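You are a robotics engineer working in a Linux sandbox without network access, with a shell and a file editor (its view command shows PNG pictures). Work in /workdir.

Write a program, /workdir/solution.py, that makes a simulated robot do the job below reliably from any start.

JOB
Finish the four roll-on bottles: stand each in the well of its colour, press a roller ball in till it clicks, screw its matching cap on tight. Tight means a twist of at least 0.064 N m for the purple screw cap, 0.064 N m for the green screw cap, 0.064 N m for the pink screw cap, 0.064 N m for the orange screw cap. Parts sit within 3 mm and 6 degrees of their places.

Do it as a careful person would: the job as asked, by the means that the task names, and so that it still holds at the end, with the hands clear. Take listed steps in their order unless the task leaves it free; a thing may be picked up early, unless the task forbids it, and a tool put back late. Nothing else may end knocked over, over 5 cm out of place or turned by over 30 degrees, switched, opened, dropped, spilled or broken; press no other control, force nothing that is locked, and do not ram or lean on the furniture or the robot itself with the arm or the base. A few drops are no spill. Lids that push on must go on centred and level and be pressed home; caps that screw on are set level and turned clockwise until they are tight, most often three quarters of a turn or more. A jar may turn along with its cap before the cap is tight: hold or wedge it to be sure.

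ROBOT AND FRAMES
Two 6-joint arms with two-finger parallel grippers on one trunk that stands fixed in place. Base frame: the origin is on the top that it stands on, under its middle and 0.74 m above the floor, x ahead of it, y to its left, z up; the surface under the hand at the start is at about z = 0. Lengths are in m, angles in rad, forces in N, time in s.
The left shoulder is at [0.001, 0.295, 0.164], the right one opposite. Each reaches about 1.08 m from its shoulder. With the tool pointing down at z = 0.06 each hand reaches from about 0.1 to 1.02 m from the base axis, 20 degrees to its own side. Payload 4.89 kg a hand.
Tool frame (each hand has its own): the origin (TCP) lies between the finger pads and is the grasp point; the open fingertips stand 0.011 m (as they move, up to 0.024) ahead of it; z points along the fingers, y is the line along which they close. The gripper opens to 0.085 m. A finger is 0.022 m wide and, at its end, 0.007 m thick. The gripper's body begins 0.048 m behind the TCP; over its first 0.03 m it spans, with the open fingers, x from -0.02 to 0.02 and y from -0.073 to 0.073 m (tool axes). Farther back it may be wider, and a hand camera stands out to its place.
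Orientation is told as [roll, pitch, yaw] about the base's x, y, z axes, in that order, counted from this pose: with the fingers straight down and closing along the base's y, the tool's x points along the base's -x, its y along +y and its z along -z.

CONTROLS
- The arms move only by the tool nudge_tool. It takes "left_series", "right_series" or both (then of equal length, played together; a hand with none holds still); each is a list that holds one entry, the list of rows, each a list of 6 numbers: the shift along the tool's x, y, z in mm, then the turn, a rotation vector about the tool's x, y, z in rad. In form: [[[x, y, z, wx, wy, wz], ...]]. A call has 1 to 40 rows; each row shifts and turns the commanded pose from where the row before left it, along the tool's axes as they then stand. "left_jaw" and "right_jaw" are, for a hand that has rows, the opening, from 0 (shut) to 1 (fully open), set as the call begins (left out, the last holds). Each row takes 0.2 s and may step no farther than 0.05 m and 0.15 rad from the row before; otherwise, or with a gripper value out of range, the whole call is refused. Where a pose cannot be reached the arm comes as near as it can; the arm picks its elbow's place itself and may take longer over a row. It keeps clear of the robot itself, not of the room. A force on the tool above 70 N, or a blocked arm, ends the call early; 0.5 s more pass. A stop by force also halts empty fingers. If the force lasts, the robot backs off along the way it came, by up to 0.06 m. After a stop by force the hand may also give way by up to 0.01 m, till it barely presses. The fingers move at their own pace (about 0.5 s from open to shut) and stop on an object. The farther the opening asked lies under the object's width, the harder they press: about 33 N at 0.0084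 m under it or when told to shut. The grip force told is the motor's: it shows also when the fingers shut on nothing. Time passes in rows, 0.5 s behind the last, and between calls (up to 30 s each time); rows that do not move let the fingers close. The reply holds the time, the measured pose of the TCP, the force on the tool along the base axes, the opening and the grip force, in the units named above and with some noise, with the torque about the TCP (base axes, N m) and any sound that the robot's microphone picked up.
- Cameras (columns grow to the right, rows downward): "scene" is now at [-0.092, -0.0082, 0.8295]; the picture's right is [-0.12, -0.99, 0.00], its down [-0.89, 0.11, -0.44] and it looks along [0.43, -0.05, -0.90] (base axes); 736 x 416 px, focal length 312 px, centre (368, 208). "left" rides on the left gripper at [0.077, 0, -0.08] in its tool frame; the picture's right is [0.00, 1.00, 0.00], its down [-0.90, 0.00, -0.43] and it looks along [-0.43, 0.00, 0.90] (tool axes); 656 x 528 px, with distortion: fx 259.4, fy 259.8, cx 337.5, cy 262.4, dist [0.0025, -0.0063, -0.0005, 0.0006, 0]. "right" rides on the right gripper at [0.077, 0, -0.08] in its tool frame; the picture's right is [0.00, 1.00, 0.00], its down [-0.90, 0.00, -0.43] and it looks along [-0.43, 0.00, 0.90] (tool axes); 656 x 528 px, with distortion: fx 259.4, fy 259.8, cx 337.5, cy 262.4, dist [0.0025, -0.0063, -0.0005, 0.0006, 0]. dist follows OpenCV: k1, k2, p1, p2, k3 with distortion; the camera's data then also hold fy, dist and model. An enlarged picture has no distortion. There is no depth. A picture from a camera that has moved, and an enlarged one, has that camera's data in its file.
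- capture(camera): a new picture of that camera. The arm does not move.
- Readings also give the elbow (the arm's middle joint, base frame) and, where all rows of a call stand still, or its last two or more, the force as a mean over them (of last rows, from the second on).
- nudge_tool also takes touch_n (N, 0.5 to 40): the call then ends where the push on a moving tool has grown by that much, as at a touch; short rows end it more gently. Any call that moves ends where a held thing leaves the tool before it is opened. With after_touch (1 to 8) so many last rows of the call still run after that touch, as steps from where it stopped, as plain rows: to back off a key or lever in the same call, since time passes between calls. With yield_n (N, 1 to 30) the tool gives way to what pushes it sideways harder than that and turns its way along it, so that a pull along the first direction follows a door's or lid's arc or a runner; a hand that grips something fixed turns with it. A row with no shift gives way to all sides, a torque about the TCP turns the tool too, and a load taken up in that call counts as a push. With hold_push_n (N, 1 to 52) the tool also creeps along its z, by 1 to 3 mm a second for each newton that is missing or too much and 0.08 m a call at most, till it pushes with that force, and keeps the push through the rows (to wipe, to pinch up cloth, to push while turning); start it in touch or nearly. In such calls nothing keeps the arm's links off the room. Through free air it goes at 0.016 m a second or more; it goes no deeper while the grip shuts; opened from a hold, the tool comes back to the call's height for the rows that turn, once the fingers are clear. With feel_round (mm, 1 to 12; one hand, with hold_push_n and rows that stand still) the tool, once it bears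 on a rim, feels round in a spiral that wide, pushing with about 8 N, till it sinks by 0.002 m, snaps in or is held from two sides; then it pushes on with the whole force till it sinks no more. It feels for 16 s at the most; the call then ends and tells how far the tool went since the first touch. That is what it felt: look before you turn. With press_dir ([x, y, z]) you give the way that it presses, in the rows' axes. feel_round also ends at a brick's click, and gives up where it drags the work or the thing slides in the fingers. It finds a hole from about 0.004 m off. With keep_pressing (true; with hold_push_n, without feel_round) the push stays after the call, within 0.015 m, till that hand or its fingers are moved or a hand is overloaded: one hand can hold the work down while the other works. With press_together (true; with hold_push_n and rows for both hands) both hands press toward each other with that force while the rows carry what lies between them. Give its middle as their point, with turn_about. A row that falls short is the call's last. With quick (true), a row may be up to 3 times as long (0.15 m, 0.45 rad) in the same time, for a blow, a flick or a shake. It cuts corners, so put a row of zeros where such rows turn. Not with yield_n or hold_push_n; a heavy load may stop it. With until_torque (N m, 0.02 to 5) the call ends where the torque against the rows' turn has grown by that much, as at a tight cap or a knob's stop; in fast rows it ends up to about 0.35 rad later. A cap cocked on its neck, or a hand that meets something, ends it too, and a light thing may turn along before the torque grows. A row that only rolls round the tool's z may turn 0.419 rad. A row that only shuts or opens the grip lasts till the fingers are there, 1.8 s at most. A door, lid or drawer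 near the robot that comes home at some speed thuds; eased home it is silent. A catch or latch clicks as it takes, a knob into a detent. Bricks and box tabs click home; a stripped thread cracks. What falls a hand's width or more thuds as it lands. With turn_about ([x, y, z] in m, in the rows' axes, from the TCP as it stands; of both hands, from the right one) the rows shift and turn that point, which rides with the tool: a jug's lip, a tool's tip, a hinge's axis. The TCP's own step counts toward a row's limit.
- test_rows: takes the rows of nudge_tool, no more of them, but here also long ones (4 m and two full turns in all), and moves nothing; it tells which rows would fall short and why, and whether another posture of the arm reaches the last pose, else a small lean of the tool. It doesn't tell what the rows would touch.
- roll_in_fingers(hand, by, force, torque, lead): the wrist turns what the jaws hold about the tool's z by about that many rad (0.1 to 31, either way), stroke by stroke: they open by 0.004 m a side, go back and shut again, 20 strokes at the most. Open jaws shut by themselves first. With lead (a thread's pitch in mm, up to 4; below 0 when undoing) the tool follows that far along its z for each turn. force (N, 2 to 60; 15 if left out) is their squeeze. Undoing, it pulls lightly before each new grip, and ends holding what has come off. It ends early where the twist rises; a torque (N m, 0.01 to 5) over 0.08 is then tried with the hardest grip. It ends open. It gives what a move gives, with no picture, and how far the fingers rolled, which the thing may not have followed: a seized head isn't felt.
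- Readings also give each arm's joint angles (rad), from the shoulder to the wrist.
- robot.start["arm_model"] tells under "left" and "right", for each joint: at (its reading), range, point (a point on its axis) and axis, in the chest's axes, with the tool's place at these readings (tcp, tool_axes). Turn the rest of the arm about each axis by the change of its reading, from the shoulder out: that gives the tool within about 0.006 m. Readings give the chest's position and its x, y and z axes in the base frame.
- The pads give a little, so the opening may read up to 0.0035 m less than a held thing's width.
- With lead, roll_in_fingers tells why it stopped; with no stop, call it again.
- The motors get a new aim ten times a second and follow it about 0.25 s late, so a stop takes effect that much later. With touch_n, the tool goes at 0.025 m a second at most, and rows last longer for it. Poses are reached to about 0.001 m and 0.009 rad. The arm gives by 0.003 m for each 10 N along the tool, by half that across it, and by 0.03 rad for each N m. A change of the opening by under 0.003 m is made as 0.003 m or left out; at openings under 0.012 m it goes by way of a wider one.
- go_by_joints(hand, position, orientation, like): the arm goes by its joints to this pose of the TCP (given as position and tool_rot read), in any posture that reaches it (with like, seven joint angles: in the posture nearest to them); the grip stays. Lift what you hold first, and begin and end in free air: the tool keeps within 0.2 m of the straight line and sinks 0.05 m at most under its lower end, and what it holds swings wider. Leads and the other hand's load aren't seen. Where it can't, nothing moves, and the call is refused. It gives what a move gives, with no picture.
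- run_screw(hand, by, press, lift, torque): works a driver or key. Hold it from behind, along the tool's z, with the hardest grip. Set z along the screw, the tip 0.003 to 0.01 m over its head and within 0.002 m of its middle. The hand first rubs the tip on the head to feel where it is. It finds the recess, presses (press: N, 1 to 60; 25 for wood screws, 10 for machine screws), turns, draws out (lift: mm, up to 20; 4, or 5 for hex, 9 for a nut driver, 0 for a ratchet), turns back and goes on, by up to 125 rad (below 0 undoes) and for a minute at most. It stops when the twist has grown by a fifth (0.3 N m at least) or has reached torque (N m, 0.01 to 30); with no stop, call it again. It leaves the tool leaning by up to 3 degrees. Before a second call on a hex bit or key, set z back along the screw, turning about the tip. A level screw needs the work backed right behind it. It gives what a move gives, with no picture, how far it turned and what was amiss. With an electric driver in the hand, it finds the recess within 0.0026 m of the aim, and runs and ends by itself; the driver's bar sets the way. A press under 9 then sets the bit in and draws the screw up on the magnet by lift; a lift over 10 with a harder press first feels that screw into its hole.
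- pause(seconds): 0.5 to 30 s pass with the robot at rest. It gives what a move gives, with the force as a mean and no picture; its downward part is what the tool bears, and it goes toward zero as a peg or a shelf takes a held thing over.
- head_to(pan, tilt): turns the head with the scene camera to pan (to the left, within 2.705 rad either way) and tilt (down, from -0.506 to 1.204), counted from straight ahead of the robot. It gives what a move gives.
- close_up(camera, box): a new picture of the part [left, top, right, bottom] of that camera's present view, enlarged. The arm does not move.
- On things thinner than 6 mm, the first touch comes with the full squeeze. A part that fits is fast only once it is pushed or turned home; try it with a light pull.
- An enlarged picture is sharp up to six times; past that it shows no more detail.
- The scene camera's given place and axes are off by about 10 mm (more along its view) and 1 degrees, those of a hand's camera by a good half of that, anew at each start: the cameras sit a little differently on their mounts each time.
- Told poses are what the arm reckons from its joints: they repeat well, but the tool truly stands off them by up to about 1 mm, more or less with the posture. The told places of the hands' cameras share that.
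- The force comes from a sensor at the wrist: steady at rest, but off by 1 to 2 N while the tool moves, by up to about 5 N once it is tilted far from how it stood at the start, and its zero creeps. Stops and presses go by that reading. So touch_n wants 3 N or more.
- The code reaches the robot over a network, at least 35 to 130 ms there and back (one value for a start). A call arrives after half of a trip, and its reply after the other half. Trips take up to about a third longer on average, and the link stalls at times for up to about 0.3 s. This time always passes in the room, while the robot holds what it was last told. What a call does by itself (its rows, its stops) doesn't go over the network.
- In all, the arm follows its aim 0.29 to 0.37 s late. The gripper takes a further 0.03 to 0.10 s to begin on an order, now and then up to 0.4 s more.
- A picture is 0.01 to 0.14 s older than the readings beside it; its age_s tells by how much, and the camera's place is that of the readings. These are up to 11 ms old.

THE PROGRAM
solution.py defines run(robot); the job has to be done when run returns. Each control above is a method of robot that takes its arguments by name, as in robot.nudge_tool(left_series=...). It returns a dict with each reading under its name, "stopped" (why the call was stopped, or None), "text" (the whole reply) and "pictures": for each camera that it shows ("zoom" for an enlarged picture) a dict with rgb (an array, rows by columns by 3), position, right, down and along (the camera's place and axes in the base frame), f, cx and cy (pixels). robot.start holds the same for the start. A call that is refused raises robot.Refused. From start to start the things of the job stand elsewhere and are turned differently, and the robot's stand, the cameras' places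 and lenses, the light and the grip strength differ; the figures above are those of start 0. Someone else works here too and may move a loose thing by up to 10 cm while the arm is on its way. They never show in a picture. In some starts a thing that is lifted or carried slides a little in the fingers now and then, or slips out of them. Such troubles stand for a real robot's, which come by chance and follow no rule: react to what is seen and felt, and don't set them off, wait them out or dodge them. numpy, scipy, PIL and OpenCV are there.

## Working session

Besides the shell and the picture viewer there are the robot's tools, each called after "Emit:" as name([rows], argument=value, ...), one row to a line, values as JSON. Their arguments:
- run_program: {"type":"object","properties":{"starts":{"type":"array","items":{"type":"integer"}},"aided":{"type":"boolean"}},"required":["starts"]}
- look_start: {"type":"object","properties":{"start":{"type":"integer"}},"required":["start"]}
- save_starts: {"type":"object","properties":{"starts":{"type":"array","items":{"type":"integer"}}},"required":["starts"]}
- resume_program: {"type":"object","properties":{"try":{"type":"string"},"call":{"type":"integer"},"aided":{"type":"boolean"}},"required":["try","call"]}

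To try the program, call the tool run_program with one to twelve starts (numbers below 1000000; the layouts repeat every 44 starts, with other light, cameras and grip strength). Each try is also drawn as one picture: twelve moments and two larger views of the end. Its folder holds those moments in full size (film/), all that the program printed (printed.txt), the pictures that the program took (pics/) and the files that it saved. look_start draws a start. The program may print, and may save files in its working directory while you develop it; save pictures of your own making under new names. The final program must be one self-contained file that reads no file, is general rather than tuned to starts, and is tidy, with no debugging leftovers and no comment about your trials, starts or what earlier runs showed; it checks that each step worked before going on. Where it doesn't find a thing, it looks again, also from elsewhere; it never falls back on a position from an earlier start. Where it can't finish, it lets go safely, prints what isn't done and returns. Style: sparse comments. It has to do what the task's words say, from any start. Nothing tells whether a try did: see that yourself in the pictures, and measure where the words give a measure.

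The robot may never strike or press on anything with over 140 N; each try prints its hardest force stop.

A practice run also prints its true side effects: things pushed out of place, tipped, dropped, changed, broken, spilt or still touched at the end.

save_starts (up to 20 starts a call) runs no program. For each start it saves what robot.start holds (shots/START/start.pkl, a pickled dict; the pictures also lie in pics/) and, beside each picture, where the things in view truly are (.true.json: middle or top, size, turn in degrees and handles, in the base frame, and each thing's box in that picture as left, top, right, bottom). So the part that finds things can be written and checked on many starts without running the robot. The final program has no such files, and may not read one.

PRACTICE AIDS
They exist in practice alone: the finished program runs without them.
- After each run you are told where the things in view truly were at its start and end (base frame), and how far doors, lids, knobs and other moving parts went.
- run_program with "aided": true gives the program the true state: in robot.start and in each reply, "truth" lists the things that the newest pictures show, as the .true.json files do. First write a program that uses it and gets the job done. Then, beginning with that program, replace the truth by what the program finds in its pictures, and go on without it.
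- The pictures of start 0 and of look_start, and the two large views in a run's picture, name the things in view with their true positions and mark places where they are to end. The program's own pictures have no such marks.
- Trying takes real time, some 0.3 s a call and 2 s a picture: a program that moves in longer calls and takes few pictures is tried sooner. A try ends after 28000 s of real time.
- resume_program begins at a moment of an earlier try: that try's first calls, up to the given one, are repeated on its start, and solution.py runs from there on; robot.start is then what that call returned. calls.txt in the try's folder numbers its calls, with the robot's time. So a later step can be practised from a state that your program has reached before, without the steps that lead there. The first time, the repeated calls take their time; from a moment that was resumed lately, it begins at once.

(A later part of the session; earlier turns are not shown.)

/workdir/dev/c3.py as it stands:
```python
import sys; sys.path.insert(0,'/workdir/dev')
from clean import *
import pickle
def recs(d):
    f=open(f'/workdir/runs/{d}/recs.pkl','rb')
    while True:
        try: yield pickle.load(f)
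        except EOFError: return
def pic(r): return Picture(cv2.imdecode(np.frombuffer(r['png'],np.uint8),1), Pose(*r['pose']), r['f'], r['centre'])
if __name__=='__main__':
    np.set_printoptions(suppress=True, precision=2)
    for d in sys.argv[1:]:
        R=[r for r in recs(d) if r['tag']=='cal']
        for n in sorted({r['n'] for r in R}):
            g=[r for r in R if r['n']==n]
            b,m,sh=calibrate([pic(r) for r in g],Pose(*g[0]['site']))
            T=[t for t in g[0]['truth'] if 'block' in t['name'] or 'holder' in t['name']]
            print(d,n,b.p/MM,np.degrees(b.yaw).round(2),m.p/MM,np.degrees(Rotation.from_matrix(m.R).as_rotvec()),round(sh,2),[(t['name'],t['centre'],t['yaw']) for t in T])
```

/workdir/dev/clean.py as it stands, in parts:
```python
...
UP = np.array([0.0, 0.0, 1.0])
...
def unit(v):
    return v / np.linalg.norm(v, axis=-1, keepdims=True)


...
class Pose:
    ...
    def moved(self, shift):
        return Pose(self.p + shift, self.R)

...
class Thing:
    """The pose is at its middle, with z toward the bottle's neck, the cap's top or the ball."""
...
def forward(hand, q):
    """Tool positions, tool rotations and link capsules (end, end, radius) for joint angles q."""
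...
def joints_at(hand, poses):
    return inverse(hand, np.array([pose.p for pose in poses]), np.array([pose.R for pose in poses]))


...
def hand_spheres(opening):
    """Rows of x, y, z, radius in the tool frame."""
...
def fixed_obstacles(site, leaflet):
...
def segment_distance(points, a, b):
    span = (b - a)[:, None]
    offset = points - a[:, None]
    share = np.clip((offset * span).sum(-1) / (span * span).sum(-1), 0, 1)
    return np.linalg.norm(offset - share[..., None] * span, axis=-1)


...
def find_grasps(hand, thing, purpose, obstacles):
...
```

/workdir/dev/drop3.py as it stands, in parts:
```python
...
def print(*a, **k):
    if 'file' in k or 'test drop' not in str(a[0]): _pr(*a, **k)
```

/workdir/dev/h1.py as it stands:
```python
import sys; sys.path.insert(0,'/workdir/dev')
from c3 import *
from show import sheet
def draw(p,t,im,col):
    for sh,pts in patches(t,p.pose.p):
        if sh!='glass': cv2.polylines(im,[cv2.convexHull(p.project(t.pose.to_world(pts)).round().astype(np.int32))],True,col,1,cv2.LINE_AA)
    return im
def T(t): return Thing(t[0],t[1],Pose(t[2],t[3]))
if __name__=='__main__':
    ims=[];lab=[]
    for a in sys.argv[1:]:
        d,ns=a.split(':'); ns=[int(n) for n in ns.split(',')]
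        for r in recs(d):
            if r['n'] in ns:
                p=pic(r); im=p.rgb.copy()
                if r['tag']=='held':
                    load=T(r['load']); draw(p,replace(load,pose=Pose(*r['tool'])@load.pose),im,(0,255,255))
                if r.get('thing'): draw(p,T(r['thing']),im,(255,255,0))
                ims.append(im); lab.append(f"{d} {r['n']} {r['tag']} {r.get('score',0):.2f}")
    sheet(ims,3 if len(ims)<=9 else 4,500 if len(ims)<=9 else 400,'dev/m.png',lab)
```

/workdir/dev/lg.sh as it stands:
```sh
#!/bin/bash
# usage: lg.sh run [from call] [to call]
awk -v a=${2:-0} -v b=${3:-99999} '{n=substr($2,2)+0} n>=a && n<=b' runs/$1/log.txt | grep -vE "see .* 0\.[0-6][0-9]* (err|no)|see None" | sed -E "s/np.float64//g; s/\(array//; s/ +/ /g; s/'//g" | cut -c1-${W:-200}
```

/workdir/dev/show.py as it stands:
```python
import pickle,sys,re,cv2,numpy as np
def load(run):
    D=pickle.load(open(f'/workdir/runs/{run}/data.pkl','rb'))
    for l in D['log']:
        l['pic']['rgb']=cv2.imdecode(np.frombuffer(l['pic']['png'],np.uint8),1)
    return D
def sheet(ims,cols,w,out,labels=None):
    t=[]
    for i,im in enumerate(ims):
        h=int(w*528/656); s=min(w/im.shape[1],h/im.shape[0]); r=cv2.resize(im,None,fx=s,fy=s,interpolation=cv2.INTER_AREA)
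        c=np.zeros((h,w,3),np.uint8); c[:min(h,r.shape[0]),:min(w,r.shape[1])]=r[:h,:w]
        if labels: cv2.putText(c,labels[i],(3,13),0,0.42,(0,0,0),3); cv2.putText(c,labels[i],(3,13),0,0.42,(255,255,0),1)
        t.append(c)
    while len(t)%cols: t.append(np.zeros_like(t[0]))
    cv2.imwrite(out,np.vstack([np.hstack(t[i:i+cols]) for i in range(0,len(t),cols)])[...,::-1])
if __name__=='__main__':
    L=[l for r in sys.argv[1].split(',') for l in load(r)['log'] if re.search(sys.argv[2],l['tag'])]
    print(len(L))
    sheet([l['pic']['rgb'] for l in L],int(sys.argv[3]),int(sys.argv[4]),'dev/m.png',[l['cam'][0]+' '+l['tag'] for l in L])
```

Emit:
run_program(starts=[124,125,126,127,128,129,130,131,132,133,134,135], aided=false)

```text
start 124: the program ran to its end; ended at 687 s after 471 calls; force stops 0; side effects: none; picture: runs/039_start124/film.png
truly, at the start (base frame, m): lavender oil bottle middle [0.442, 0.168, 0.048], turned 20.0 degrees; mint oil bottle middle [0.377, 0.146, 0.048], turned 154.0 degrees; rose oil bottle middle [0.123, 0.266, 0.013], turned -74.0 degrees; orange oil bottle middle [0.262, 0.227, 0.048], turned -88.0 degrees; roller ball middle [0.435, -0.164, 0.031], turned -82.0 degrees; purple screw cap middle [0.432, 0.008, 0.024], turned 115.0 degrees; roller ball middle [0.442, -0.209, 0.031], turned -82.0 degrees; green screw cap middle [0.14, 0.024, 0.012], turned 133.0 degrees; roller ball middle [0.448, -0.253, 0.031], turned -82.0 degrees; pink screw cap middle [0.23, 0.02, 0.024], turned -112.0 degrees; roller ball middle [0.454, -0.298, 0.031], turned -82.0 degrees; orange screw cap middle [0.453, -0.366, 0.012], turned -71.0 degrees; roll-on bottle leaflet middle [0.616, 0.07, 0.133], turned -82.0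 degrees; capping block middle [0.322, -0.011, 0.03], turned -82.0 degrees; grey work board middle [0.342, -0.008, 0.014], turned -82.0 degrees
truly, at the end (base frame, m): lavender oil bottle middle [0.311, 0.072, 0.06], turned 6.0 degrees; mint oil bottle middle [0.319, 0.016, 0.06], turned 95.0 degrees; rose oil bottle middle [0.327, -0.039, 0.06], turned -175.0 degrees; orange oil bottle middle [0.334, -0.094, 0.06], turned -85.0 degrees; roller ball middle [0.311, 0.072, 0.098], turned -76.0 degrees; purple screw cap middle [0.311, 0.072, 0.098], turned 176.0 degrees; green screw cap middle [0.319, 0.016, 0.098], turned -167.0 degrees; pink screw cap middle [0.327, -0.039, 0.098], turned 85.0 degrees; roller ball middle [0.334, -0.094, 0.098], turned -83.0 degrees; orange screw cap middle [0.334, -0.094, 0.098], turned -136.0 degrees; capping block middle [0.323, -0.011, 0.03], turned -82.0 degrees; grey work board middle [0.342, -0.008, 0.014], turned -82.0 degrees; roll-on bottle leaflet middle [0.616, 0.07, 0.133], turned -82.0 degrees
254s #196 roller ball: stopped in row 4 (right hand): the held thing left the tool; the commanded pose is now the measured one
t 686.9 calls 471 real 1680

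start 125: the program ran to its end; ended at 600 s after 397 calls; force stops 0; side effects: none; picture: runs/039_start125/film.png
truly, at the start (base frame, m): lavender oil bottle middle [0.31, -0.056, 0.048], turned -106.0 degrees; mint oil bottle middle [0.162, 0.127, 0.048], turned -77.0 degrees; rose oil bottle middle [0.335, 0.257, 0.048], turned 81.0 degrees; orange oil bottle middle [0.118, 0.002, 0.048], turned 163.0 degrees; roller ball middle [0.27, -0.121, 0.031], turned -103.0 degrees; purple screw cap middle [0.331, -0.104, 0.024], turned 175.0 degrees; roller ball middle [0.259, -0.164, 0.031], turned -103.0 degrees; green screw cap middle [0.331, -0.292, 0.012], turned 5.0 degrees; roller ball middle [0.249, -0.208, 0.031], turned -103.0 degrees; pink screw cap middle [0.05, -0.193, 0.024], turned -63.0 degrees; roller ball middle [0.238, -0.252, 0.031], turned -103.0 degrees; orange screw cap middle [0.145, -0.169, 0.024], turned 130.0 degrees; roll-on bottle leaflet middle [0.504, 0.004, 0.133], turned -103.0 degrees; capping block middle [0.221, 0.063, 0.03], turned -103.0 degrees; grey work board middle [0.24, 0.059, 0.014], turned -103.0 degrees
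truly, at the end (base frame, m): lavender oil bottle middle [0.241, 0.145, 0.06], turned -106.0 degrees; mint oil bottle middle [0.227, 0.09, 0.06], turned -106.0 degrees; rose oil bottle middle [0.214, 0.036, 0.06], turned 74.0 degrees; orange oil bottle middle [0.201, -0.019, 0.06], turned 164.0 degrees; purple screw cap middle [0.241, 0.145, 0.098], turned -95.0 degrees; green screw cap middle [0.227, 0.09, 0.098], turned 36.0 degrees; pink screw cap middle [0.214, 0.036, 0.098], turned -83.0 degrees; roller ball middle [0.201, -0.019, 0.098], turned -59.0 degrees; orange screw cap middle [0.201, -0.019, 0.098], turned 49.0 degrees; capping block middle [0.221, 0.063, 0.03], turned -103.0 degrees; grey work board middle [0.24, 0.058, 0.014], turned -103.0 degrees; roll-on bottle leaflet middle [0.504, 0.004, 0.133], turned -103.0 degrees
t 599.8 calls 397 real 1565

start 126: the program ran to its end; ended at 842 s after 636 calls; force stops 0; side effects: none; picture: runs/039_start126/film.png
truly, at the start (base frame, m): lavender oil bottle middle [0.107, 0.304, 0.013], turned -89.0 degrees; mint oil bottle middle [0.254, 0.323, 0.048], turned 18.0 degrees; rose oil bottle middle [0.171, 0.183, 0.048], turned 6.0 degrees; orange oil bottle middle [0.088, 0.14, 0.013], turned -96.0 degrees; purple screw cap middle [0.328, -0.328, 0.024], turned 149.0 degrees; roller ball middle [0.307, -0.22, 0.031], turned -97.0 degrees; green screw cap middle [0.113, -0.199, 0.024], turned 62.0 degrees; pink screw cap middle [0.362, 0.081, 0.024], turned -79.0 degrees; roller ball middle [0.295, -0.31, 0.031], turned -97.0 degrees; orange screw cap middle [0.191, -0.308, 0.024], turned 66.0 degrees; roll-on bottle leaflet middle [0.529, -0.005, 0.133], turned -94.0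 degrees; grey work board middle [0.265, -0.001, 0.014], turned -97.0 degrees; capping block middle [0.245, 0.002, 0.03], turned -97.0 degrees
truly, at the end (base frame, m): lavender oil bottle middle [0.256, 0.085, 0.06], turned -10.0 degrees; mint oil bottle middle [0.249, 0.03, 0.06], turned -100.0 degrees; rose oil bottle middle [0.241, -0.025, 0.06], turned -7.0 degrees; orange oil bottle middle [0.235, -0.081, 0.06], turned -98.0 degrees; purple screw cap middle [0.256, 0.085, 0.098], turned 19.0 degrees; green screw cap middle [0.249, 0.03, 0.098], turned 72.0 degrees; roller ball middle [0.241, -0.025, 0.098], turned -75.0 degrees; pink screw cap middle [0.425, 0.097, 0.019], turned 32.0 degrees; roller ball middle [0.235, -0.081, 0.098], turned -76.0 degrees; orange screw cap middle [0.191, -0.308, 0.024], turned 66.0 degrees; roll-on bottle leaflet middle [0.529, -0.005, 0.133], turned -94.0 degrees; capping block middle [0.246, 0.002, 0.03], turned -97.0 degrees; grey work board middle [0.265, -0.001, 0.014], turned -97.0 degrees
247s #198 orange bottle: stopped in row 4 (left hand): the held thing left the tool; the commanded pose is now the measured one
625s #450 pink cap: stopped in row 11 (left hand): the held thing left the tool; the commanded pose is now the measured one
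647s #469 pink cap: it slipped in the fingers
702s #515 pink cap: stopped in row 10 (left hand): the held thing left the tool; the commanded pose is now the measured one
768s #572 pink cap: it is no longer where it was
794s #594 pink cap: it is no longer where it was
817s #615 pink cap: it is no longer where it was
839s #636 pink cap: it is no longer where it was
aborted
t 839.3 calls 636 real 2012

start 127: the program ran to its end; ended at 628 s after 423 calls; force stops 0; side effects: none; picture: runs/039_start127/film.png
truly, at the start (base frame, m): lavender oil bottle middle [0.43, 0.116, 0.048], turned 104.0 degrees; mint oil bottle middle [0.167, 0.142, 0.013], turned 98.0 degrees; rose oil bottle middle [0.363, 0.208, 0.048], turned 21.0 degrees; orange oil bottle middle [0.399, -0.035, 0.048], turned -120.0 degrees; roller ball middle [0.406, -0.141, 0.031], turned -94.0 degrees; purple screw cap middle [0.245, -0.197, 0.024], turned 178.0 degrees; roller ball middle [0.403, -0.186, 0.031], turned -94.0 degrees; green screw cap middle [0.457, -0.104, 0.024], turned 93.0 degrees; roller ball middle [0.4, -0.231, 0.031], turned -94.0 degrees; pink screw cap middle [0.424, 0.159, 0.024], turned 7.0 degrees; roller ball middle [0.397, -0.275, 0.031], turned -94.0 degrees; orange screw cap middle [0.338, -0.282, 0.024], turned -172.0 degrees; roll-on bottle leaflet middle [0.601, 0.047, 0.133], turned -95.0 degrees; grey work board middle [0.348, 0.031, 0.014], turned -94.0 degrees; capping block middle [0.328, 0.033, 0.03], turned -94.0 degrees
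truly, at the end (base frame, m): lavender oil bottle middle [0.334, 0.116, 0.06], turned 83.0 degrees; mint oil bottle middle [0.33, 0.06, 0.06], turned 83.0 degrees; rose oil bottle middle [0.326, 0.005, 0.06], turned -7.0 degrees; orange oil bottle middle [0.322, -0.051, 0.06], turned -97.0 degrees; purple screw cap middle [0.334, 0.116, 0.098], turned 161.0 degrees; green screw cap middle [0.33, 0.06, 0.098], turned 1.0 degrees; pink screw cap middle [0.326, 0.005, 0.098], turned -1.0 degrees; roller ball middle [0.322, -0.051, 0.098], turned -71.0 degrees; orange screw cap middle [0.322, -0.051, 0.098], turned 123.0 degrees; capping block middle [0.328, 0.033, 0.03], turned -94.0 degrees; grey work board middle [0.348, 0.031, 0.014], turned -94.0 degrees; roll-on bottle leaflet middle [0.601, 0.047, 0.133], turned -95.0 degrees
t 628.4 calls 423 real 1635

start 128: the program ran to its end; ended at 653 s after 445 calls; force stops 0; side effects: none; picture: runs/039_start128/film.png
truly, at the start (base frame, m): lavender oil bottle middle [0.189, 0.32, 0.048], turned -157.0 degrees; mint oil bottle middle [0.396, 0.325, 0.048], turned 146.0 degrees; rose oil bottle middle [0.131, 0.131, 0.013], turned -91.0 degrees; orange oil bottle middle [0.214, 0.245, 0.048], turned -125.0 degrees; roller ball middle [0.422, -0.172, 0.031], turned -85.0 degrees; purple screw cap middle [0.403, -0.017, 0.024], turned -154.0 degrees; roller ball middle [0.426, -0.217, 0.031], turned -85.0 degrees; green screw cap middle [0.383, -0.27, 0.024], turned -164.0 degrees; roller ball middle [0.43, -0.262, 0.031], turned -85.0 degrees; pink screw cap middle [0.469, -0.042, 0.024], turned 122.0 degrees; roller ball middle [0.434, -0.306, 0.031], turned -85.0 degrees; orange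 screw cap middle [0.188, -0.21, 0.016], turned -171.0 degrees; roll-on bottle leaflet middle [0.604, 0.022, 0.133], turned -87.0 degrees; capping block middle [0.317, -0.013, 0.03], turned -85.0 degrees; grey work board middle [0.337, -0.011, 0.014], turned -85.0 degrees
truly, at the end (base frame, m): lavender oil bottle middle [0.31, 0.07, 0.06], turned -178.0 degrees; mint oil bottle middle [0.315, 0.015, 0.06], turned -178.0 degrees; rose oil bottle middle [0.32, -0.041, 0.06], turned -88.0 degrees; orange oil bottle middle [0.325, -0.097, 0.06], turned -178.0 degrees; purple screw cap middle [0.31, 0.07, 0.098], turned -129.0 degrees; green screw cap middle [0.315, 0.015, 0.098], turned 174.0 degrees; pink screw cap middle [0.32, -0.041, 0.098], turned 68.0 degrees; roller ball middle [0.325, -0.097, 0.098], turned -53.0 degrees; orange screw cap middle [0.325, -0.097, 0.098], turned 12.0 degrees; capping block middle [0.318, -0.013, 0.03], turned -85.0 degrees; grey work board middle [0.337, -0.011, 0.014], turned -85.0 degrees; roll-on bottle leaflet middle [0.604, 0.022, 0.133], turned -87.0 degrees
279s #215 purple cap: the fingers did not close round it
t 652.5 calls 445 real 1633

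start 129: the program ran to its end; ended at 665 s after 441 calls; force stops 0; side effects: none; picture: runs/039_start129/film.png
truly, at the start (base frame, m): lavender oil bottle middle [0.341, 0.057, 0.048], turned 133.0 degrees; mint oil bottle middle [0.389, -0.063, 0.048], turned 65.0 degrees; rose oil bottle middle [0.147, 0.176, 0.048], turned -175.0 degrees; orange oil bottle middle [0.11, 0.235, 0.048], turned 51.0 degrees; roller ball middle [0.381, -0.239, 0.031], turned -81.0 degrees; purple screw cap middle [0.189, -0.217, 0.024], turned 155.0 degrees; roller ball middle [0.389, -0.284, 0.031], turned -81.0 degrees; green screw cap middle [0.202, -0.337, 0.024], turned 117.0 degrees; roller ball middle [0.396, -0.328, 0.031], turned -81.0 degrees; pink screw cap middle [0.145, 0.005, 0.024], turned -79.0 degrees; roller ball middle [0.403, -0.372, 0.031], turned -81.0 degrees; orange screw cap middle [0.463, -0.369, 0.024], turned 126.0 degrees; roll-on bottle leaflet middle [0.539, 0.029, 0.133], turned -78.0 degrees; grey work board middle [0.286, -0.085, 0.014], turned -81.0 degrees; capping block middle [0.266, -0.088, 0.03], turned -81.0 degrees
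truly, at the end (base frame, m): lavender oil bottle middle [0.252, -0.005, 0.06], turned 96.0 degrees; mint oil bottle middle [0.261, -0.061, 0.06], turned 6.0 degrees; rose oil bottle middle [0.27, -0.116, 0.06], turned -174.0 degrees; orange oil bottle middle [0.279, -0.171, 0.06], turned 6.0 degrees; roller ball middle [0.252, -0.005, 0.098], turned -15.0 degrees; purple screw cap middle [0.252, -0.005, 0.098], turned -85.0 degrees; green screw cap middle [0.261, -0.061, 0.098], turned -177.0 degrees; roller ball middle [0.27, -0.116, 0.098], turned -14.0 degrees; pink screw cap middle [0.27, -0.116, 0.098], turned 27.0 degrees; orange screw cap middle [0.279, -0.171, 0.098], turned 84.0 degrees; capping block middle [0.266, -0.088, 0.03], turned -81.0 degrees; grey work board middle [0.286, -0.085, 0.014], turned -81.0 degrees; roll-on bottle leaflet middle [0.539, 0.029, 0.133], turned -78.0 degrees
459s #316 green cap: stopped in row 13 (right hand): the held thing left the tool; the commanded pose is now the measured one
t 665.2 calls 441 real 1712

start 130: the program ran to its end; ended at 690 s after 453 calls; force stops 0; side effects: none; picture: runs/039_start130/film.png
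truly, at the start (base frame, m): mint oil bottle middle [0.464, 0.118, 0.048], turned 45.0 degrees; rose oil bottle middle [0.303, 0.264, 0.048], turned 45.0 degrees; orange oil bottle middle [0.228, 0.106, 0.048], turned 17.0 degrees; roller ball middle [0.425, -0.117, 0.031], turned -89.0 degrees; purple screw cap middle [0.345, -0.271, 0.024], turned 111.0 degrees; roller ball middle [0.426, -0.162, 0.031], turned -89.0 degrees; green screw cap middle [0.451, 0.014, 0.024], turned -126.0 degrees; roller ball middle [0.426, -0.207, 0.031], turned -89.0 degrees; pink screw cap middle [0.419, 0.178, 0.024], turned 139.0 degrees; roller ball middle [0.427, -0.252, 0.031], turned -89.0 degrees; orange screw cap middle [0.47, -0.122, 0.024], turned -128.0 degrees; roll-on bottle leaflet middle [0.61, 0.115, 0.133], turned -87.0 degrees; capping block middle [0.334, 0.049, 0.03], turned -89.0 degrees; grey work board middle [0.354, 0.049, 0.014], turned -89.0 degrees
truly, at the end (base frame, m): lavender oil bottle middle [0.333, 0.133, 0.06], turned 88.0 degrees; mint oil bottle middle [0.334, 0.077, 0.06], turned 88.0 degrees; rose oil bottle middle [0.334, 0.021, 0.06], turned -2.0 degrees; orange oil bottle middle [0.335, -0.035, 0.06], turned -2.0 degrees; purple screw cap middle [0.333, 0.133, 0.098], turned 71.0 degrees; green screw cap middle [0.334, 0.077, 0.098], turned 41.0 degrees; pink screw cap middle [0.334, 0.021, 0.098], turned 19.0 degrees; roller ball middle [0.335, -0.035, 0.098], turned -91.0 degrees; orange screw cap middle [0.335, -0.035, 0.098], turned -33.0 degrees; capping block middle [0.334, 0.049, 0.03], turned -89.0 degrees; grey work board middle [0.354, 0.049, 0.014], turned -89.0 degrees; roll-on bottle leaflet middle [0.61, 0.115,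 0.133], turned -87.0 degrees
t 690.1 calls 453 real 1761

start 131: the program ran to its end; ended at 729 s after 507 calls; force stops 0; side effects: none; picture: runs/039_start131/film.png
truly, at the start (base frame, m): lavender oil bottle middle [0.441, -0.057, 0.048], turned 46.0 degrees; mint oil bottle middle [0.515, 0.224, 0.013], turned -75.0 degrees; rose oil bottle middle [0.331, 0.2, 0.048], turned -34.0 degrees; orange oil bottle middle [0.225, 0.263, 0.048], turned 93.0 degrees; roller ball middle [0.399, -0.214, 0.031], turned -90.0 degrees; purple screw cap middle [0.436, -0.171, 0.024], turned -157.0 degrees; roller ball middle [0.4, -0.259, 0.031], turned -90.0 degrees; green screw cap middle [0.424, -0.104, 0.024], turned 168.0 degrees; roller ball middle [0.4, -0.304, 0.031], turned -90.0 degrees; pink screw cap middle [0.43, -0.002, 0.024], turned 130.0 degrees; roller ball middle [0.4, -0.349, 0.031], turned -90.0 degrees; orange screw cap middle [0.069, -0.113, 0.012], turned 7.0 degrees; roll-on bottle leaflet middle [0.579, -0.071, 0.133], turned -90.0 degrees; capping block middle [0.309, -0.046, 0.03], turned -90.0 degrees; grey work board middle [0.329, -0.046, 0.014], turned -90.0 degrees
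truly, at the end (base frame, m): lavender oil bottle middle [0.309, 0.038, 0.06], turned 87.0 degrees; mint oil bottle middle [0.309, -0.018, 0.06], turned 177.0 degrees; rose oil bottle middle [0.31, -0.074, 0.06], turned -93.0 degrees; orange oil bottle middle [0.31, -0.13, 0.06], turned 87.0 degrees; purple screw cap middle [0.309, 0.038, 0.098], turned 5.0 degrees; green screw cap middle [0.309, -0.018, 0.098], turned 63.0 degrees; pink screw cap middle [0.31, -0.074, 0.098], turned 155.0 degrees; roller ball middle [0.31, -0.13, 0.098], turned -62.0 degrees; orange screw cap middle [0.31, -0.13, 0.098], turned 11.0 degrees; capping block middle [0.309, -0.046, 0.03], turned -90.0 degrees; grey work board middle [0.329, -0.046, 0.014], turned -90.0 degrees; roll-on bottle leaflet middle [0.579, -0.071, 0.133], turned -90.0 degrees
568s #395 orange cap: it is no longer where it was
t 729.4 calls 507 real 1796

start 132: the program ran to its end; ended at 610 s after 419 calls; force stops 0; side effects: none; picture: runs/039_start132/film.png
truly, at the start (base frame, m): lavender oil bottle middle [0.419, 0.008, 0.048], turned 155.0 degrees; mint oil bottle middle [0.16, 0.242, 0.048], turned -170.0 degrees; rose oil bottle middle [0.189, 0.057, 0.048], turned -145.0 degrees; orange oil bottle middle [0.183, 0.112, 0.048], turned 33.0 degrees; roller ball middle [0.424, -0.172, 0.031], turned -75.0 degrees; purple screw cap middle [0.322, -0.36, 0.024], turned -87.0 degrees; roller ball middle [0.436, -0.216, 0.031], turned -75.0 degrees; green screw cap middle [0.248, -0.125, 0.024], turned 116.0 degrees; roller ball middle [0.447, -0.259, 0.031], turned -75.0 degrees; pink screw cap middle [0.414, -0.298, 0.024], turned -82.0 degrees; roller ball middle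 [0.459, -0.303, 0.031], turned -75.0 degrees; orange screw cap middle [0.366, -0.037, 0.024], turned 137.0 degrees; roll-on bottle leaflet middle [0.576, 0.033, 0.133], turned -72.0 degrees; capping block middle [0.294, -0.034, 0.03], turned -75.0 degrees; grey work board middle [0.313, -0.029, 0.014], turned -75.0 degrees
truly, at the end (base frame, m): lavender oil bottle middle [0.273, 0.047, 0.06], turned 102.0 degrees; mint oil bottle middle [0.287, -0.007, 0.06], turned -168.0 degrees; rose oil bottle middle [0.301, -0.061, 0.06], turned -168.0 degrees; orange oil bottle middle [0.316, -0.115, 0.06], turned 12.0 degrees; roller ball middle [0.273, 0.047, 0.098], turned -33.0 degrees; purple screw cap middle [0.273, 0.047, 0.098], turned 120.0 degrees; roller ball middle [0.287, -0.007, 0.098], turned -63.0 degrees; green screw cap middle [0.287, -0.007, 0.098], turned -64.0 degrees; roller ball middle [0.301, -0.061, 0.098], turned -63.0 degrees; pink screw cap middle [0.301, -0.061, 0.098], turned 38.0 degrees; roller ball middle [0.316, -0.115, 0.098], turned -63.0 degrees; orange screw cap middle [0.316, -0.115, 0.098], turned 125.0 degrees; capping block middle [0.294, -0.034, 0.03], turned -75.0 degrees; grey work board middle [0.313, -0.029, 0.014], turned -75.0 degrees; roll-on bottle leaflet middle [0.576, 0.033, 0.133], turned -72.0 degrees
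t 609.7 calls 419 real 1610

start 133: the program ran to its end; ended at 771 s after 501 calls; force stops 0; side effects: none; picture: runs/039_start133/film.png
truly, at the start (base frame, m): lavender oil bottle middle [0.228, 0.389, 0.013], turned 161.0 degrees; mint oil bottle middle [0.377, -0.019, 0.048], turned 79.0 degrees; rose oil bottle middle [0.382, 0.389, 0.013], turned 180.0 degrees; orange oil bottle middle [0.125, 0.192, 0.013], turned 33.0 degrees; roller ball middle [0.369, -0.188, 0.031], turned -94.0 degrees; purple screw cap middle [0.176, -0.218, 0.024], turned 48.0 degrees; roller ball middle [0.366, -0.233, 0.031], turned -94.0 degrees; green screw cap middle [0.368, -0.426, 0.012], turned 78.0 degrees; roller ball middle [0.363, -0.277, 0.031], turned -94.0 degrees; pink screw cap middle [0.284, -0.198, 0.024], turned 16.0 degrees; roller ball middle [0.36, -0.322, 0.031], turned -94.0 degrees; orange screw cap middle [0.415, -0.11, 0.024], turned 37.0 degrees; roll-on bottle leaflet middle [0.576, -0.065, 0.133], turned -90.0 degrees; capping block middle [0.291, -0.014, 0.03], turned -94.0 degrees; grey work board middle [0.311, -0.016, 0.014], turned -94.0 degrees
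truly, at the end (base frame, m): lavender oil bottle middle [0.297, 0.069, 0.06], turned 83.0 degrees; mint oil bottle middle [0.293, 0.013, 0.06], turned 83.0 degrees; rose oil bottle middle [0.289, -0.042, 0.06], turned 83.0 degrees; orange oil bottle middle [0.285, -0.098, 0.06], turned -7.0 degrees; roller ball middle [0.297, 0.069, 0.098], turned -41.0 degrees; purple screw cap middle [0.297, 0.069, 0.098], turned 11.0 degrees; green screw cap middle [0.293, 0.013, 0.098], turned 149.0 degrees; pink screw cap middle [0.289, -0.042, 0.098], turned -6.0 degrees; roller ball middle [0.285, -0.098, 0.098], turned -71.0 degrees; orange screw cap middle [0.285, -0.098, 0.098], turned -33.0 degrees; capping block middle [0.291, -0.014, 0.03], turned -94.0 degrees; grey work board middle [0.311, -0.016, 0.014], turned -94.0 degrees; roll-on bottle leaflet middle [0.576, -0.065, 0.133], turned -90.0 degrees
121s #112 purple bottle: the left upper arm leant on something, up to 12 N
t 771.4 calls 501 real 1843

start 134: the program ran to its end; ended at 647 s after 447 calls; force stops 0; side effects: none; picture: runs/039_start134/film.png
truly, at the start (base frame, m): lavender oil bottle middle [0.291, 0.34, 0.048], turned -126.0 degrees; mint oil bottle middle [0.126, 0.115, 0.048], turned -73.0 degrees; rose oil bottle middle [0.329, 0.448, 0.013], turned -23.0 degrees; orange oil bottle middle [0.32, 0.138, 0.048], turned 146.0 degrees; roller ball middle [0.249, -0.113, 0.031], turned -102.0 degrees; purple screw cap middle [0.297, -0.058, 0.024], turned 31.0 degrees; roller ball middle [0.239, -0.157, 0.031], turned -102.0 degrees; green screw cap middle [0.073, -0.088, 0.024], turned 16.0 degrees; roller ball middle [0.229, -0.201, 0.031], turned -102.0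 degrees; pink screw cap middle [0.283, -0.004, 0.024], turned 25.0 degrees; roller ball middle [0.22, -0.245, 0.031], turned -102.0 degrees; orange screw cap middle [0.017, -0.242, 0.024], turned 31.0 degrees; roll-on bottle leaflet middle [0.463, -0.042, 0.133], turned -100.0 degrees; capping block middle [0.197, 0.07, 0.03], turned -102.0 degrees; grey work board middle [0.217, 0.065, 0.014], turned -102.0 degrees
truly, at the end (base frame, m): lavender oil bottle middle [0.216, 0.152, 0.06], turned -105.0 degrees; mint oil bottle middle [0.204, 0.097, 0.06], turned -105.0 degrees; rose oil bottle middle [0.191, 0.042, 0.06], turned -105.0 degrees; orange oil bottle middle [0.179, -0.012, 0.06], turned 75.0 degrees; purple screw cap middle [0.216, 0.152, 0.098], turned -143.0 degrees; green screw cap middle [0.204, 0.097, 0.098], turned 37.0 degrees; pink screw cap middle [0.191, 0.042, 0.098], turned 26.0 degrees; roller ball middle [0.179, -0.012, 0.098], turned -58.0 degrees; orange screw cap middle [0.179, -0.012, 0.098], turned -162.0 degrees; capping block middle [0.197, 0.07, 0.03], turned -102.0 degrees; grey work board middle [0.217, 0.065, 0.014], turned -102.0 degrees; roll-on bottle leaflet middle [0.463, -0.042, 0.133], turned -100.0 degrees
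t 647.0 calls 447 real 1719

start 135: the program ran to its end; ended at 568 s after 397 calls; force stops 0; side effects: none; picture: runs/039_start135/film.png
truly, at the start (base frame, m): lavender oil bottle middle [0.306, 0.125, 0.048], turned -20.0 degrees; mint oil bottle middle [0.203, 0.068, 0.048], turned 92.0 degrees; rose oil bottle middle [0.486, 0.193, 0.048], turned 39.0 degrees; orange oil bottle middle [0.442, -0.055, 0.048], turned 43.0 degrees; roller ball middle [0.364, -0.278, 0.031], turned -97.0 degrees; purple screw cap middle [0.384, -0.443, 0.024], turned -162.0 degrees; roller ball middle [0.358, -0.322, 0.031], turned -97.0 degrees; green screw cap middle [0.43, 0.008, 0.024], turned 171.0 degrees; roller ball middle [0.353, -0.367, 0.031], turned -97.0 degrees; pink screw cap middle [0.239, -0.324, 0.024], turned -119.0 degrees; roller ball middle [0.347, -0.412, 0.031], turned -97.0 degrees; orange screw cap middle [0.3, -0.502, 0.012], turned 130.0 degrees; roll-on bottle leaflet middle [0.58, -0.163, 0.133], turned -98.0 degrees; capping block middle [0.295, -0.1, 0.03], turned -97.0 degrees; grey work board middle [0.315, -0.103, 0.014], turned -97.0 degrees
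truly, at the end (base frame, m): lavender oil bottle middle [0.306, -0.017, 0.06], turned -10.0 degrees; mint oil bottle middle [0.299, -0.073, 0.06], turned 80.0 degrees; rose oil bottle middle [0.292, -0.128, 0.06], turned -10.0 degrees; orange oil bottle middle [0.285, -0.184, 0.06], turned -10.0 degrees; roller ball middle [0.306, -0.017, 0.098], turned -47.0 degrees; purple screw cap middle [0.306, -0.017, 0.098], turned 169.0 degrees; roller ball middle [0.299, -0.073, 0.098], turned -47.0 degrees; green screw cap middle [0.299, -0.073, 0.098], turned 164.0 degrees; roller ball middle [0.292, -0.128, 0.098], turned -77.0 degrees; pink screw cap middle [0.292, -0.128, 0.098], turned -95.0 degrees; roller ball middle [0.285, -0.184, 0.098], turned -77.0 degrees; orange screw cap middle [0.285, -0.184, 0.098], turned 82.0 degrees; capping block middle [0.295, -0.101, 0.03], turned -97.0 degrees; grey work board middle [0.315, -0.103, 0.014], turned -97.0 degrees; roll-on bottle leaflet middle [0.58, -0.163, 0.133], turned -98.0 degrees
t 568.2 calls 397 real 1466
```

```bash
cd /workdir && W=130 dev/lg.sh 039_start126 445 596 | cut -c1-125 | grep -v empty_hands; echo; W=220 dev/lg.sh 039_start133 95 120 | cut -c1-200
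```

```text
 619.4 #446 l 11 {touch_n: 7} [334. 210.8 40. ] F [0.9, -1.7, -1.4] Tz -0.15 w 0.04 []
 621.9 #448 put_down left tip
 624.9 #450 l 18 {} [254.7 252. 146.8] F [0.6, 0.2, 0.1] Tz 0.05 w 0.0 [stopped in row 11 (left hand): the held thing left th
 624.9 #450 PRINT pink cap: stopped in row 11 (left hand): the held thing left the tool; the commanded pose is now the measur
 626.1 #451 search [(cap, 2)]
 628.5 #453 view left True [-259.2 -31.3 0. ]
 628.5 #455 see (pink cap, upright) 0.94 no truth
 628.5 #457 plan pink cap inverted tip left cost 1.3 down -0.79 cpu 0.2
 632.7 #461 see (pink cap, upright) 0.95 no truth
 632.7 #461 plan pink cap inverted tip left cost -0.6 down -0.79 cpu 0.2
 637.6 #464 l 12 {touch_n: 7} [231.5 234.7 41.2] F [1.5, -1.4, -1.1] Tz -0.07 w 0.04 []
 640.1 #466 put_down left tip
 647.4 #469 l 19 {touch_n: 4} [359.6 274.6 58.7] F [1.5, 0.7, 2.2] Tz 0.15 w 0.0 [stopped in row 8 (left hand): the held thin
 647.4 #469 PRINT pink cap: it slipped in the fingers
 648.8 #470 search [(cap, 2)]
 653.0 #472 view left True [-299.9 75.6 0. ]
 653.0 #474 see (pink cap, lying) 0.99 no truth
 658.2 #479 view left True [-295.4 76.8 24. ]
 658.2 #480 see (pink cap, lying) 0.94 no truth
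 658.2 #480 plan pink cap lying tip left cost 1.2 down -0.71 cpu 0.0
 661.6 #484 see (pink cap, lying) 0.98 no truth
 661.6 #484 plan pink cap lying shift left cost 0.7 down -1.0 cpu 0.7
 666.1 #488 see (pink cap, lying) 0.98 no truth
 666.1 #489 see (pink cap, lying) 0.97 no truth
 666.1 #489 plan pink cap lying shift left cost 0.6 down -1.0 cpu 0.6
 669.4 #493 see (pink cap, lying) 0.95 no truth
 669.4 #493 plan pink cap lying shift left cost -1.0 down -1.0 cpu 0.6
 674.8 #496 l 12 {touch_n: 7} [308.4 237.9 41.7] F [-0.6, 0.6, 0.1] Tz 0.02 w 0.04 []
 677.3 #498 put_down left shift
 684.1 #501 l 19 {touch_n: 4} [365.4 107.1 41.3] F [-0.7, 0.2, 0.4] Tz 0.01 w 0.0238 [stopped in row 17 (left hand): the forc
 689.0 #504 plan pink cap lying tip left cost 1.4 down -0.79 cpu 0.1
 691.4 #508 see (pink cap, lying) 0.99 no truth
 691.4 #508 plan pink cap lying tip left cost -0.3 down -0.79 cpu 0.1
 696.2 #511 l 12 {touch_n: 7} [365.3 119.5 39.6] F [-0.4, -0.6, -0.1] Tz 0.05 w 0.0403 []
 698.9 #513 put_down left tip
 701.8 #515 l 26 {} [369.5 75. 138.8] F [0.5, -0.5, -1.0] Tz -0.02 w 0.0 [stopped in row 10 (left hand): the held thing left 
 701.8 #515 PRINT pink cap: stopped in row 10 (left hand): the held thing left the tool; the commanded pose is now the measur
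 703.0 #516 search [(cap, 2)]
 705.2 #518 view left True [-75.2 115. 0. ]
 709.8 #524 view left True [-75.2 115. 0. ]
 726.1 #534 view right True [ -0. 100. 0.]
 735.7 #543 view left True [-200. 200. 0.]
 744.2 #548 view left True [-250. 0. 0.]
 752.4 #554 view left True [ 0. -150. 0.]
 762.2 #560 view right True [200. 200. 0.]
 762.2 #562 see (pink cap, lying) 0.73 no truth
 762.2 #563 see (pink cap, lying) 0.75 no truth
 762.2 #563 plan pink cap lying shift right cost 7.4 down -1.0 cpu 0.3
 767.8 #572 PRINT pink cap: it is no longer where it was
 767.8 #572 search [(cap, 2)]
 779.2 #576 view left True [-125.6 165.8 0. ]
 782.7 #580 view left True [-125.6 165.8 0. ]
 788.7 #585 view left True [-200. 200. 0.]
 788.7 #588 see (pink cap, lying) 0.7 no truth
 794.5 #590 view left True [-115.5 165.1 12. ]
 794.5 #594 PRINT pink cap: it is no longer where it was
 794.5 #594 search [(cap, 2)]
 799.9 #596 view left True [-115.5 165.1 0. ]

 90.0 #95 stand_bottle left
 97.0 #98 l 21 {touch_n: 9} [293.5 13.3 81.3] F [0.3, -0.1, 0.7] Tz 0.0 w 0.0248 [stopped in row 21 (left hand): the force on the tool changed by as much as was asked; the ]
 97.0 #98 lowered to 0.1
 99.8 #101 seated green bottle [ 0.2 -0.5 0. ] 0.2 1.0 no truth
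 99.8 #101 work_on (bottle, 0) is_due
 99.8 #101 plan purple bottle lying shift left cost 4.0 down -0.5 cpu 0.2
 112.2 #106 see (purple bottle, lying) 0.91 no truth
 112.2 #107 see (purple bottle, lying) 0.92 no truth
 112.2 #107 plan purple bottle lying shift left cost 1.5 down -0.5 cpu 0.2
 118.2 #110 l 11 {touch_n: 7} [235.7 411.5 24.1] F [-0.2, -1.0, -3.8] Tz -0.08 w 0.0407 []
 121.1 #112 l 5 {} [236.5 412.7 81.7] F [1.3, 3.2, -16.9] Tz -0.04 w 0.0248 [the left upper arm leant on something, up to 12 N]
 121.1 #112 PRINT purple bottle: the left upper arm leant on something, up to 12 N
 121.1 #112 empty_hands
 121.1 #112 put_down left shift
 123.5 #114 l 6 {} [277.7 307.6 90. ] F [-1.1, -1.9, -4.8] Tz -0.06 w 0.0252 [the left upper arm leant on something, up to 13 N]
 123.5 #114 put_down left shift
 128.8 #117 l 19 {touch_n: 4} [279.3 308.8 37. ] F [-0.6, -2.3, -3.2] Tz -0.13 w 0.0252 [stopped in row 17 (left hand): the force on the tool changed by as much as was asked; the ]
 134.3 #120 plan purple bottle lying tip left cost -0.5 down -0.61 cpu 0.0
```

```bash
cd /workdir && python3 - <<'EOF'
import sys; sys.path.insert(0,'dev')
from c3 import *
print([(r['n'],r['tag']) for r in recs('039_start126') if r['n']>515])
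EOF
python3 dev/h1.py 039_start126:519,525,535,562,563,570,571,588,592,591
```

```text
[(519, 'wide'), (520, 'see'), (520, 'see'), (521, 'see'), (521, 'see'), (522, 'see'), (522, 'see'), (525, 'wide'), (526, 'see'), (526, 'see'), (527, 'see'), (527, 'see'), (528, 'see'), (528, 'see'), (529, 'see'), (529, 'see'), (535, 'wide'), (536, 'see'), (536, 'see'), (537, 'see'), (537, 'see'), (538, 'see'), (538, 'see'), (539, 'see'), (539, 'see'), (544, 'wide'), (545, 'see'), (545, 'see'), (546, 'see'), (546, 'see'), (549, 'wide'), (550, 'see'), (550, 'see'), (551, 'see'), (551, 'see'), (552, 'see'), (552, 'see'), (555, 'wide'), (556, 'see'), (556, 'see'), (561, 'wide'), (562, 'see'), (562, 'see'), (563, 'see'), (563, 'see'), (566, 'wide'), (567, 'see'), (567, 'see'), (568, 'see'), (568, 'see'), (569, 'see'), (569, 'see'), (570, 'wide'), (571, 'see'), (571, 'see'), (572, 'see'), (572, 'see'), (577, 'wide'), (578, 'see'), (578, 'see'), (581, 'wide'), (582, 'see'), (582, 'see'), (583, 'see'), (583, 'see'), (586, 'wide'), (587, 'see'), (587, 'see'), (588, 'see'), (588, 'see'), (591, 'see'), (591, 'see'), (592, 'wide'), (593, 'see'), (593, 'see'), (594, 'see'), (594, 'see'), (597, 'wide'), (598, 'see'), (598, 'see'), (599, 'see'), (599, 'see'), (602, 'wide'), (603, 'see'), (603, 'see'), (604, 'see'), (604, 'see'), (607, 'wide'), (608, 'see'), (608, 'see'), (609, 'see'), (609, 'see'), (612, 'see'), (612, 'see'), (613, 'wide'), (614, 'see'), (614, 'see'), (615, 'see'), (615, 'see'), (618, 'wide'), (619, 'see'), (619, 'see'), (620, 'see'), (620, 'see'), (623, 'wide'), (624, 'see'), (624, 'see'), (625, 'see'), (625, 'see'), (628, 'wide'), (629, 'see'), (629, 'see'), (630, 'see'), (630, 'see'), (633, 'see'), (633, 'see'), (634, 'wide'), (635, 'see'), (635, 'see'), (636, 'see'), (636, 'see')]
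```

View /workdir/dev/m.png

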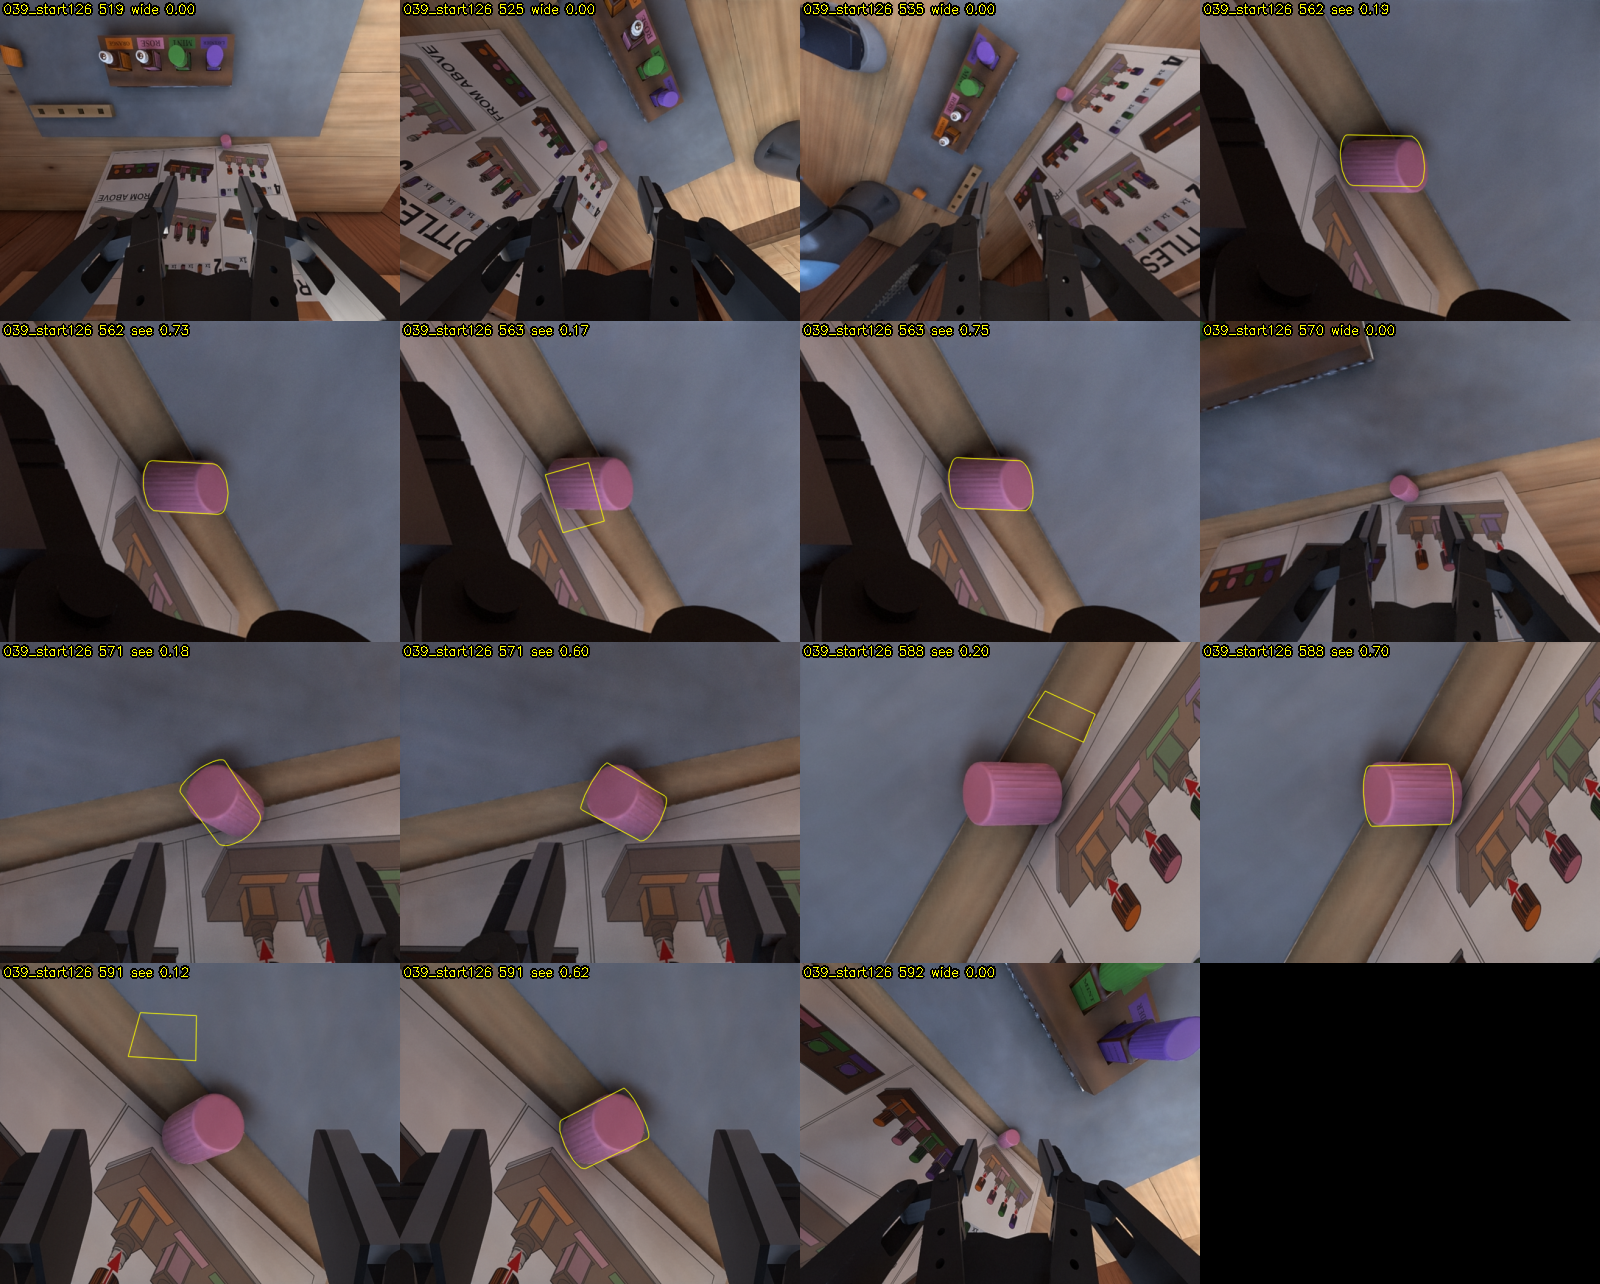

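```bash
cd /workdir && grep -h "leant" runs/*/log.txt | grep -v PRINT | cut -c1-160; grep -l "leant" runs/*/log.txt; cat > dev/k2.py <<'EOF'
import sys; sys.path.insert(0,'/workdir/dev')
from c3 import *
r=[r for r in recs('039_start133') if r['n']==107][-1]
b=Thing(r['thing'][0],r['thing'][1],Pose(*r['thing'][2:])); site=Pose(*r['site'])
obs=fixed_obstacles(site,None)
for g in find_grasps('left',b,'shift',obs)[:40]:
    if np.linalg.norm(g.tool.p-[0.2357,0.4115,0.0241])<0.003:
        print('tool',g.tool.p,g.tool.R.round(2).tolist())
        for rise in (0,0.02,0.04,0.06):
            q=joints_at('left',[g.tool.moved(rise*UP)]); p,R,links=forward('left',q); S=hand_spheres(0.025)
            pts=p[:,None]+S[:,:3]@R.transpose(0,2,1)
            out=[]
            for n,(a,bb,rad) in zip(['shoulder','upper','elbow','fore','w1'],links):
                d=segment_distance(pts,a,bb)[0]-S[:,3]-rad; k=d.argmin(); out.append((n,round(d[k]*1000,1),(S[k]*1000).round().tolist()))
            print(rise,q.round(2),out[:2],[o[:2] for o in out[2:]])
            for n,(a,bb,rad) in zip(['w2','flange'],links[-2:]):
                P=a[:,None]+np.linspace(0,1,6)[:,None]*(bb-a)[:,None]
                print('     ',n,[((segment_distance(P,l[0],l[1])[0]-rad-l[2])*1000).round().tolist() for l in links[:2]])
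            a,bb,_=links[1]; k=(segment_distance(pts,a,bb)[0]-S[:,3]).argmin(); print('      along upper',((pts[0,k]-a[0])@unit(bb-a)[0]).round(3), 'dir in tool', (R[0].T@unit(a[0]+((pts[0,k]-a[0])@unit(bb-a)[0])*unit(bb-a)[0]-pts[0,k])).round(2))
        break
EOF
python3 dev/k2.py
```

```text
 464.3 #358     r 11 {'touch_n': 7} [403.7 238.5  44.3] F [1.1, 1.6, 3.0] Tz -0.13 w 0.04 ['the right forearm leant on something, up to 26 N']
 465.2 #359     r 1 {'right_jaw': 0.47058823529411764} [403.7 238.5  44.3] F [0.9, 1.9, 3.1] Tz -0.16 w 0.04 ['the right forearm leant on something, up to 27 N'
 466.7 #360     r 4 {} [365.  237.2  78.7] F [2.3, 1.6, 2.3] Tz -0.15 w 0.04 ['the right forearm leant on something, up to 27 N']
 494.1 #330     r 19 {'touch_n': 4} [410.8 254.3  46.3] F [-2.2, -1.6, 3.0] Tz 0.13 w 0.0238 ['the right forearm leant on something, up to 10 N', 'stopped in ro
 495.2 #331     r 1 {'right_jaw': 0.4329411764705882} [410.8 254.3  46.3] F [-2.2, -1.6, 3.1] Tz 0.13 w 0.0367 ['the right forearm leant on something, up to 4 N
 496.8 #332     r 4 {} [370.8 253.5  84.5] F [-1.7, -1.9, 2.4] Tz 0.14 w 0.0367 ['the right forearm leant on something, up to 4 N']
 121.1 #112     l 5 {} [236.5 412.7  81.7] F [1.3, 3.2, -16.9] Tz -0.04 w 0.0248 ['the left upper arm leant on something, up to 12 N']
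 123.5 #114     l 6 {} [277.7 307.6  90. ] F [-1.1, -1.9, -4.8] Tz -0.06 w 0.0252 ['the left upper arm leant on something, up to 13 N']
runs/030_start39/log.txt
runs/030_start75/log.txt
runs/039_start133/log.txt
```

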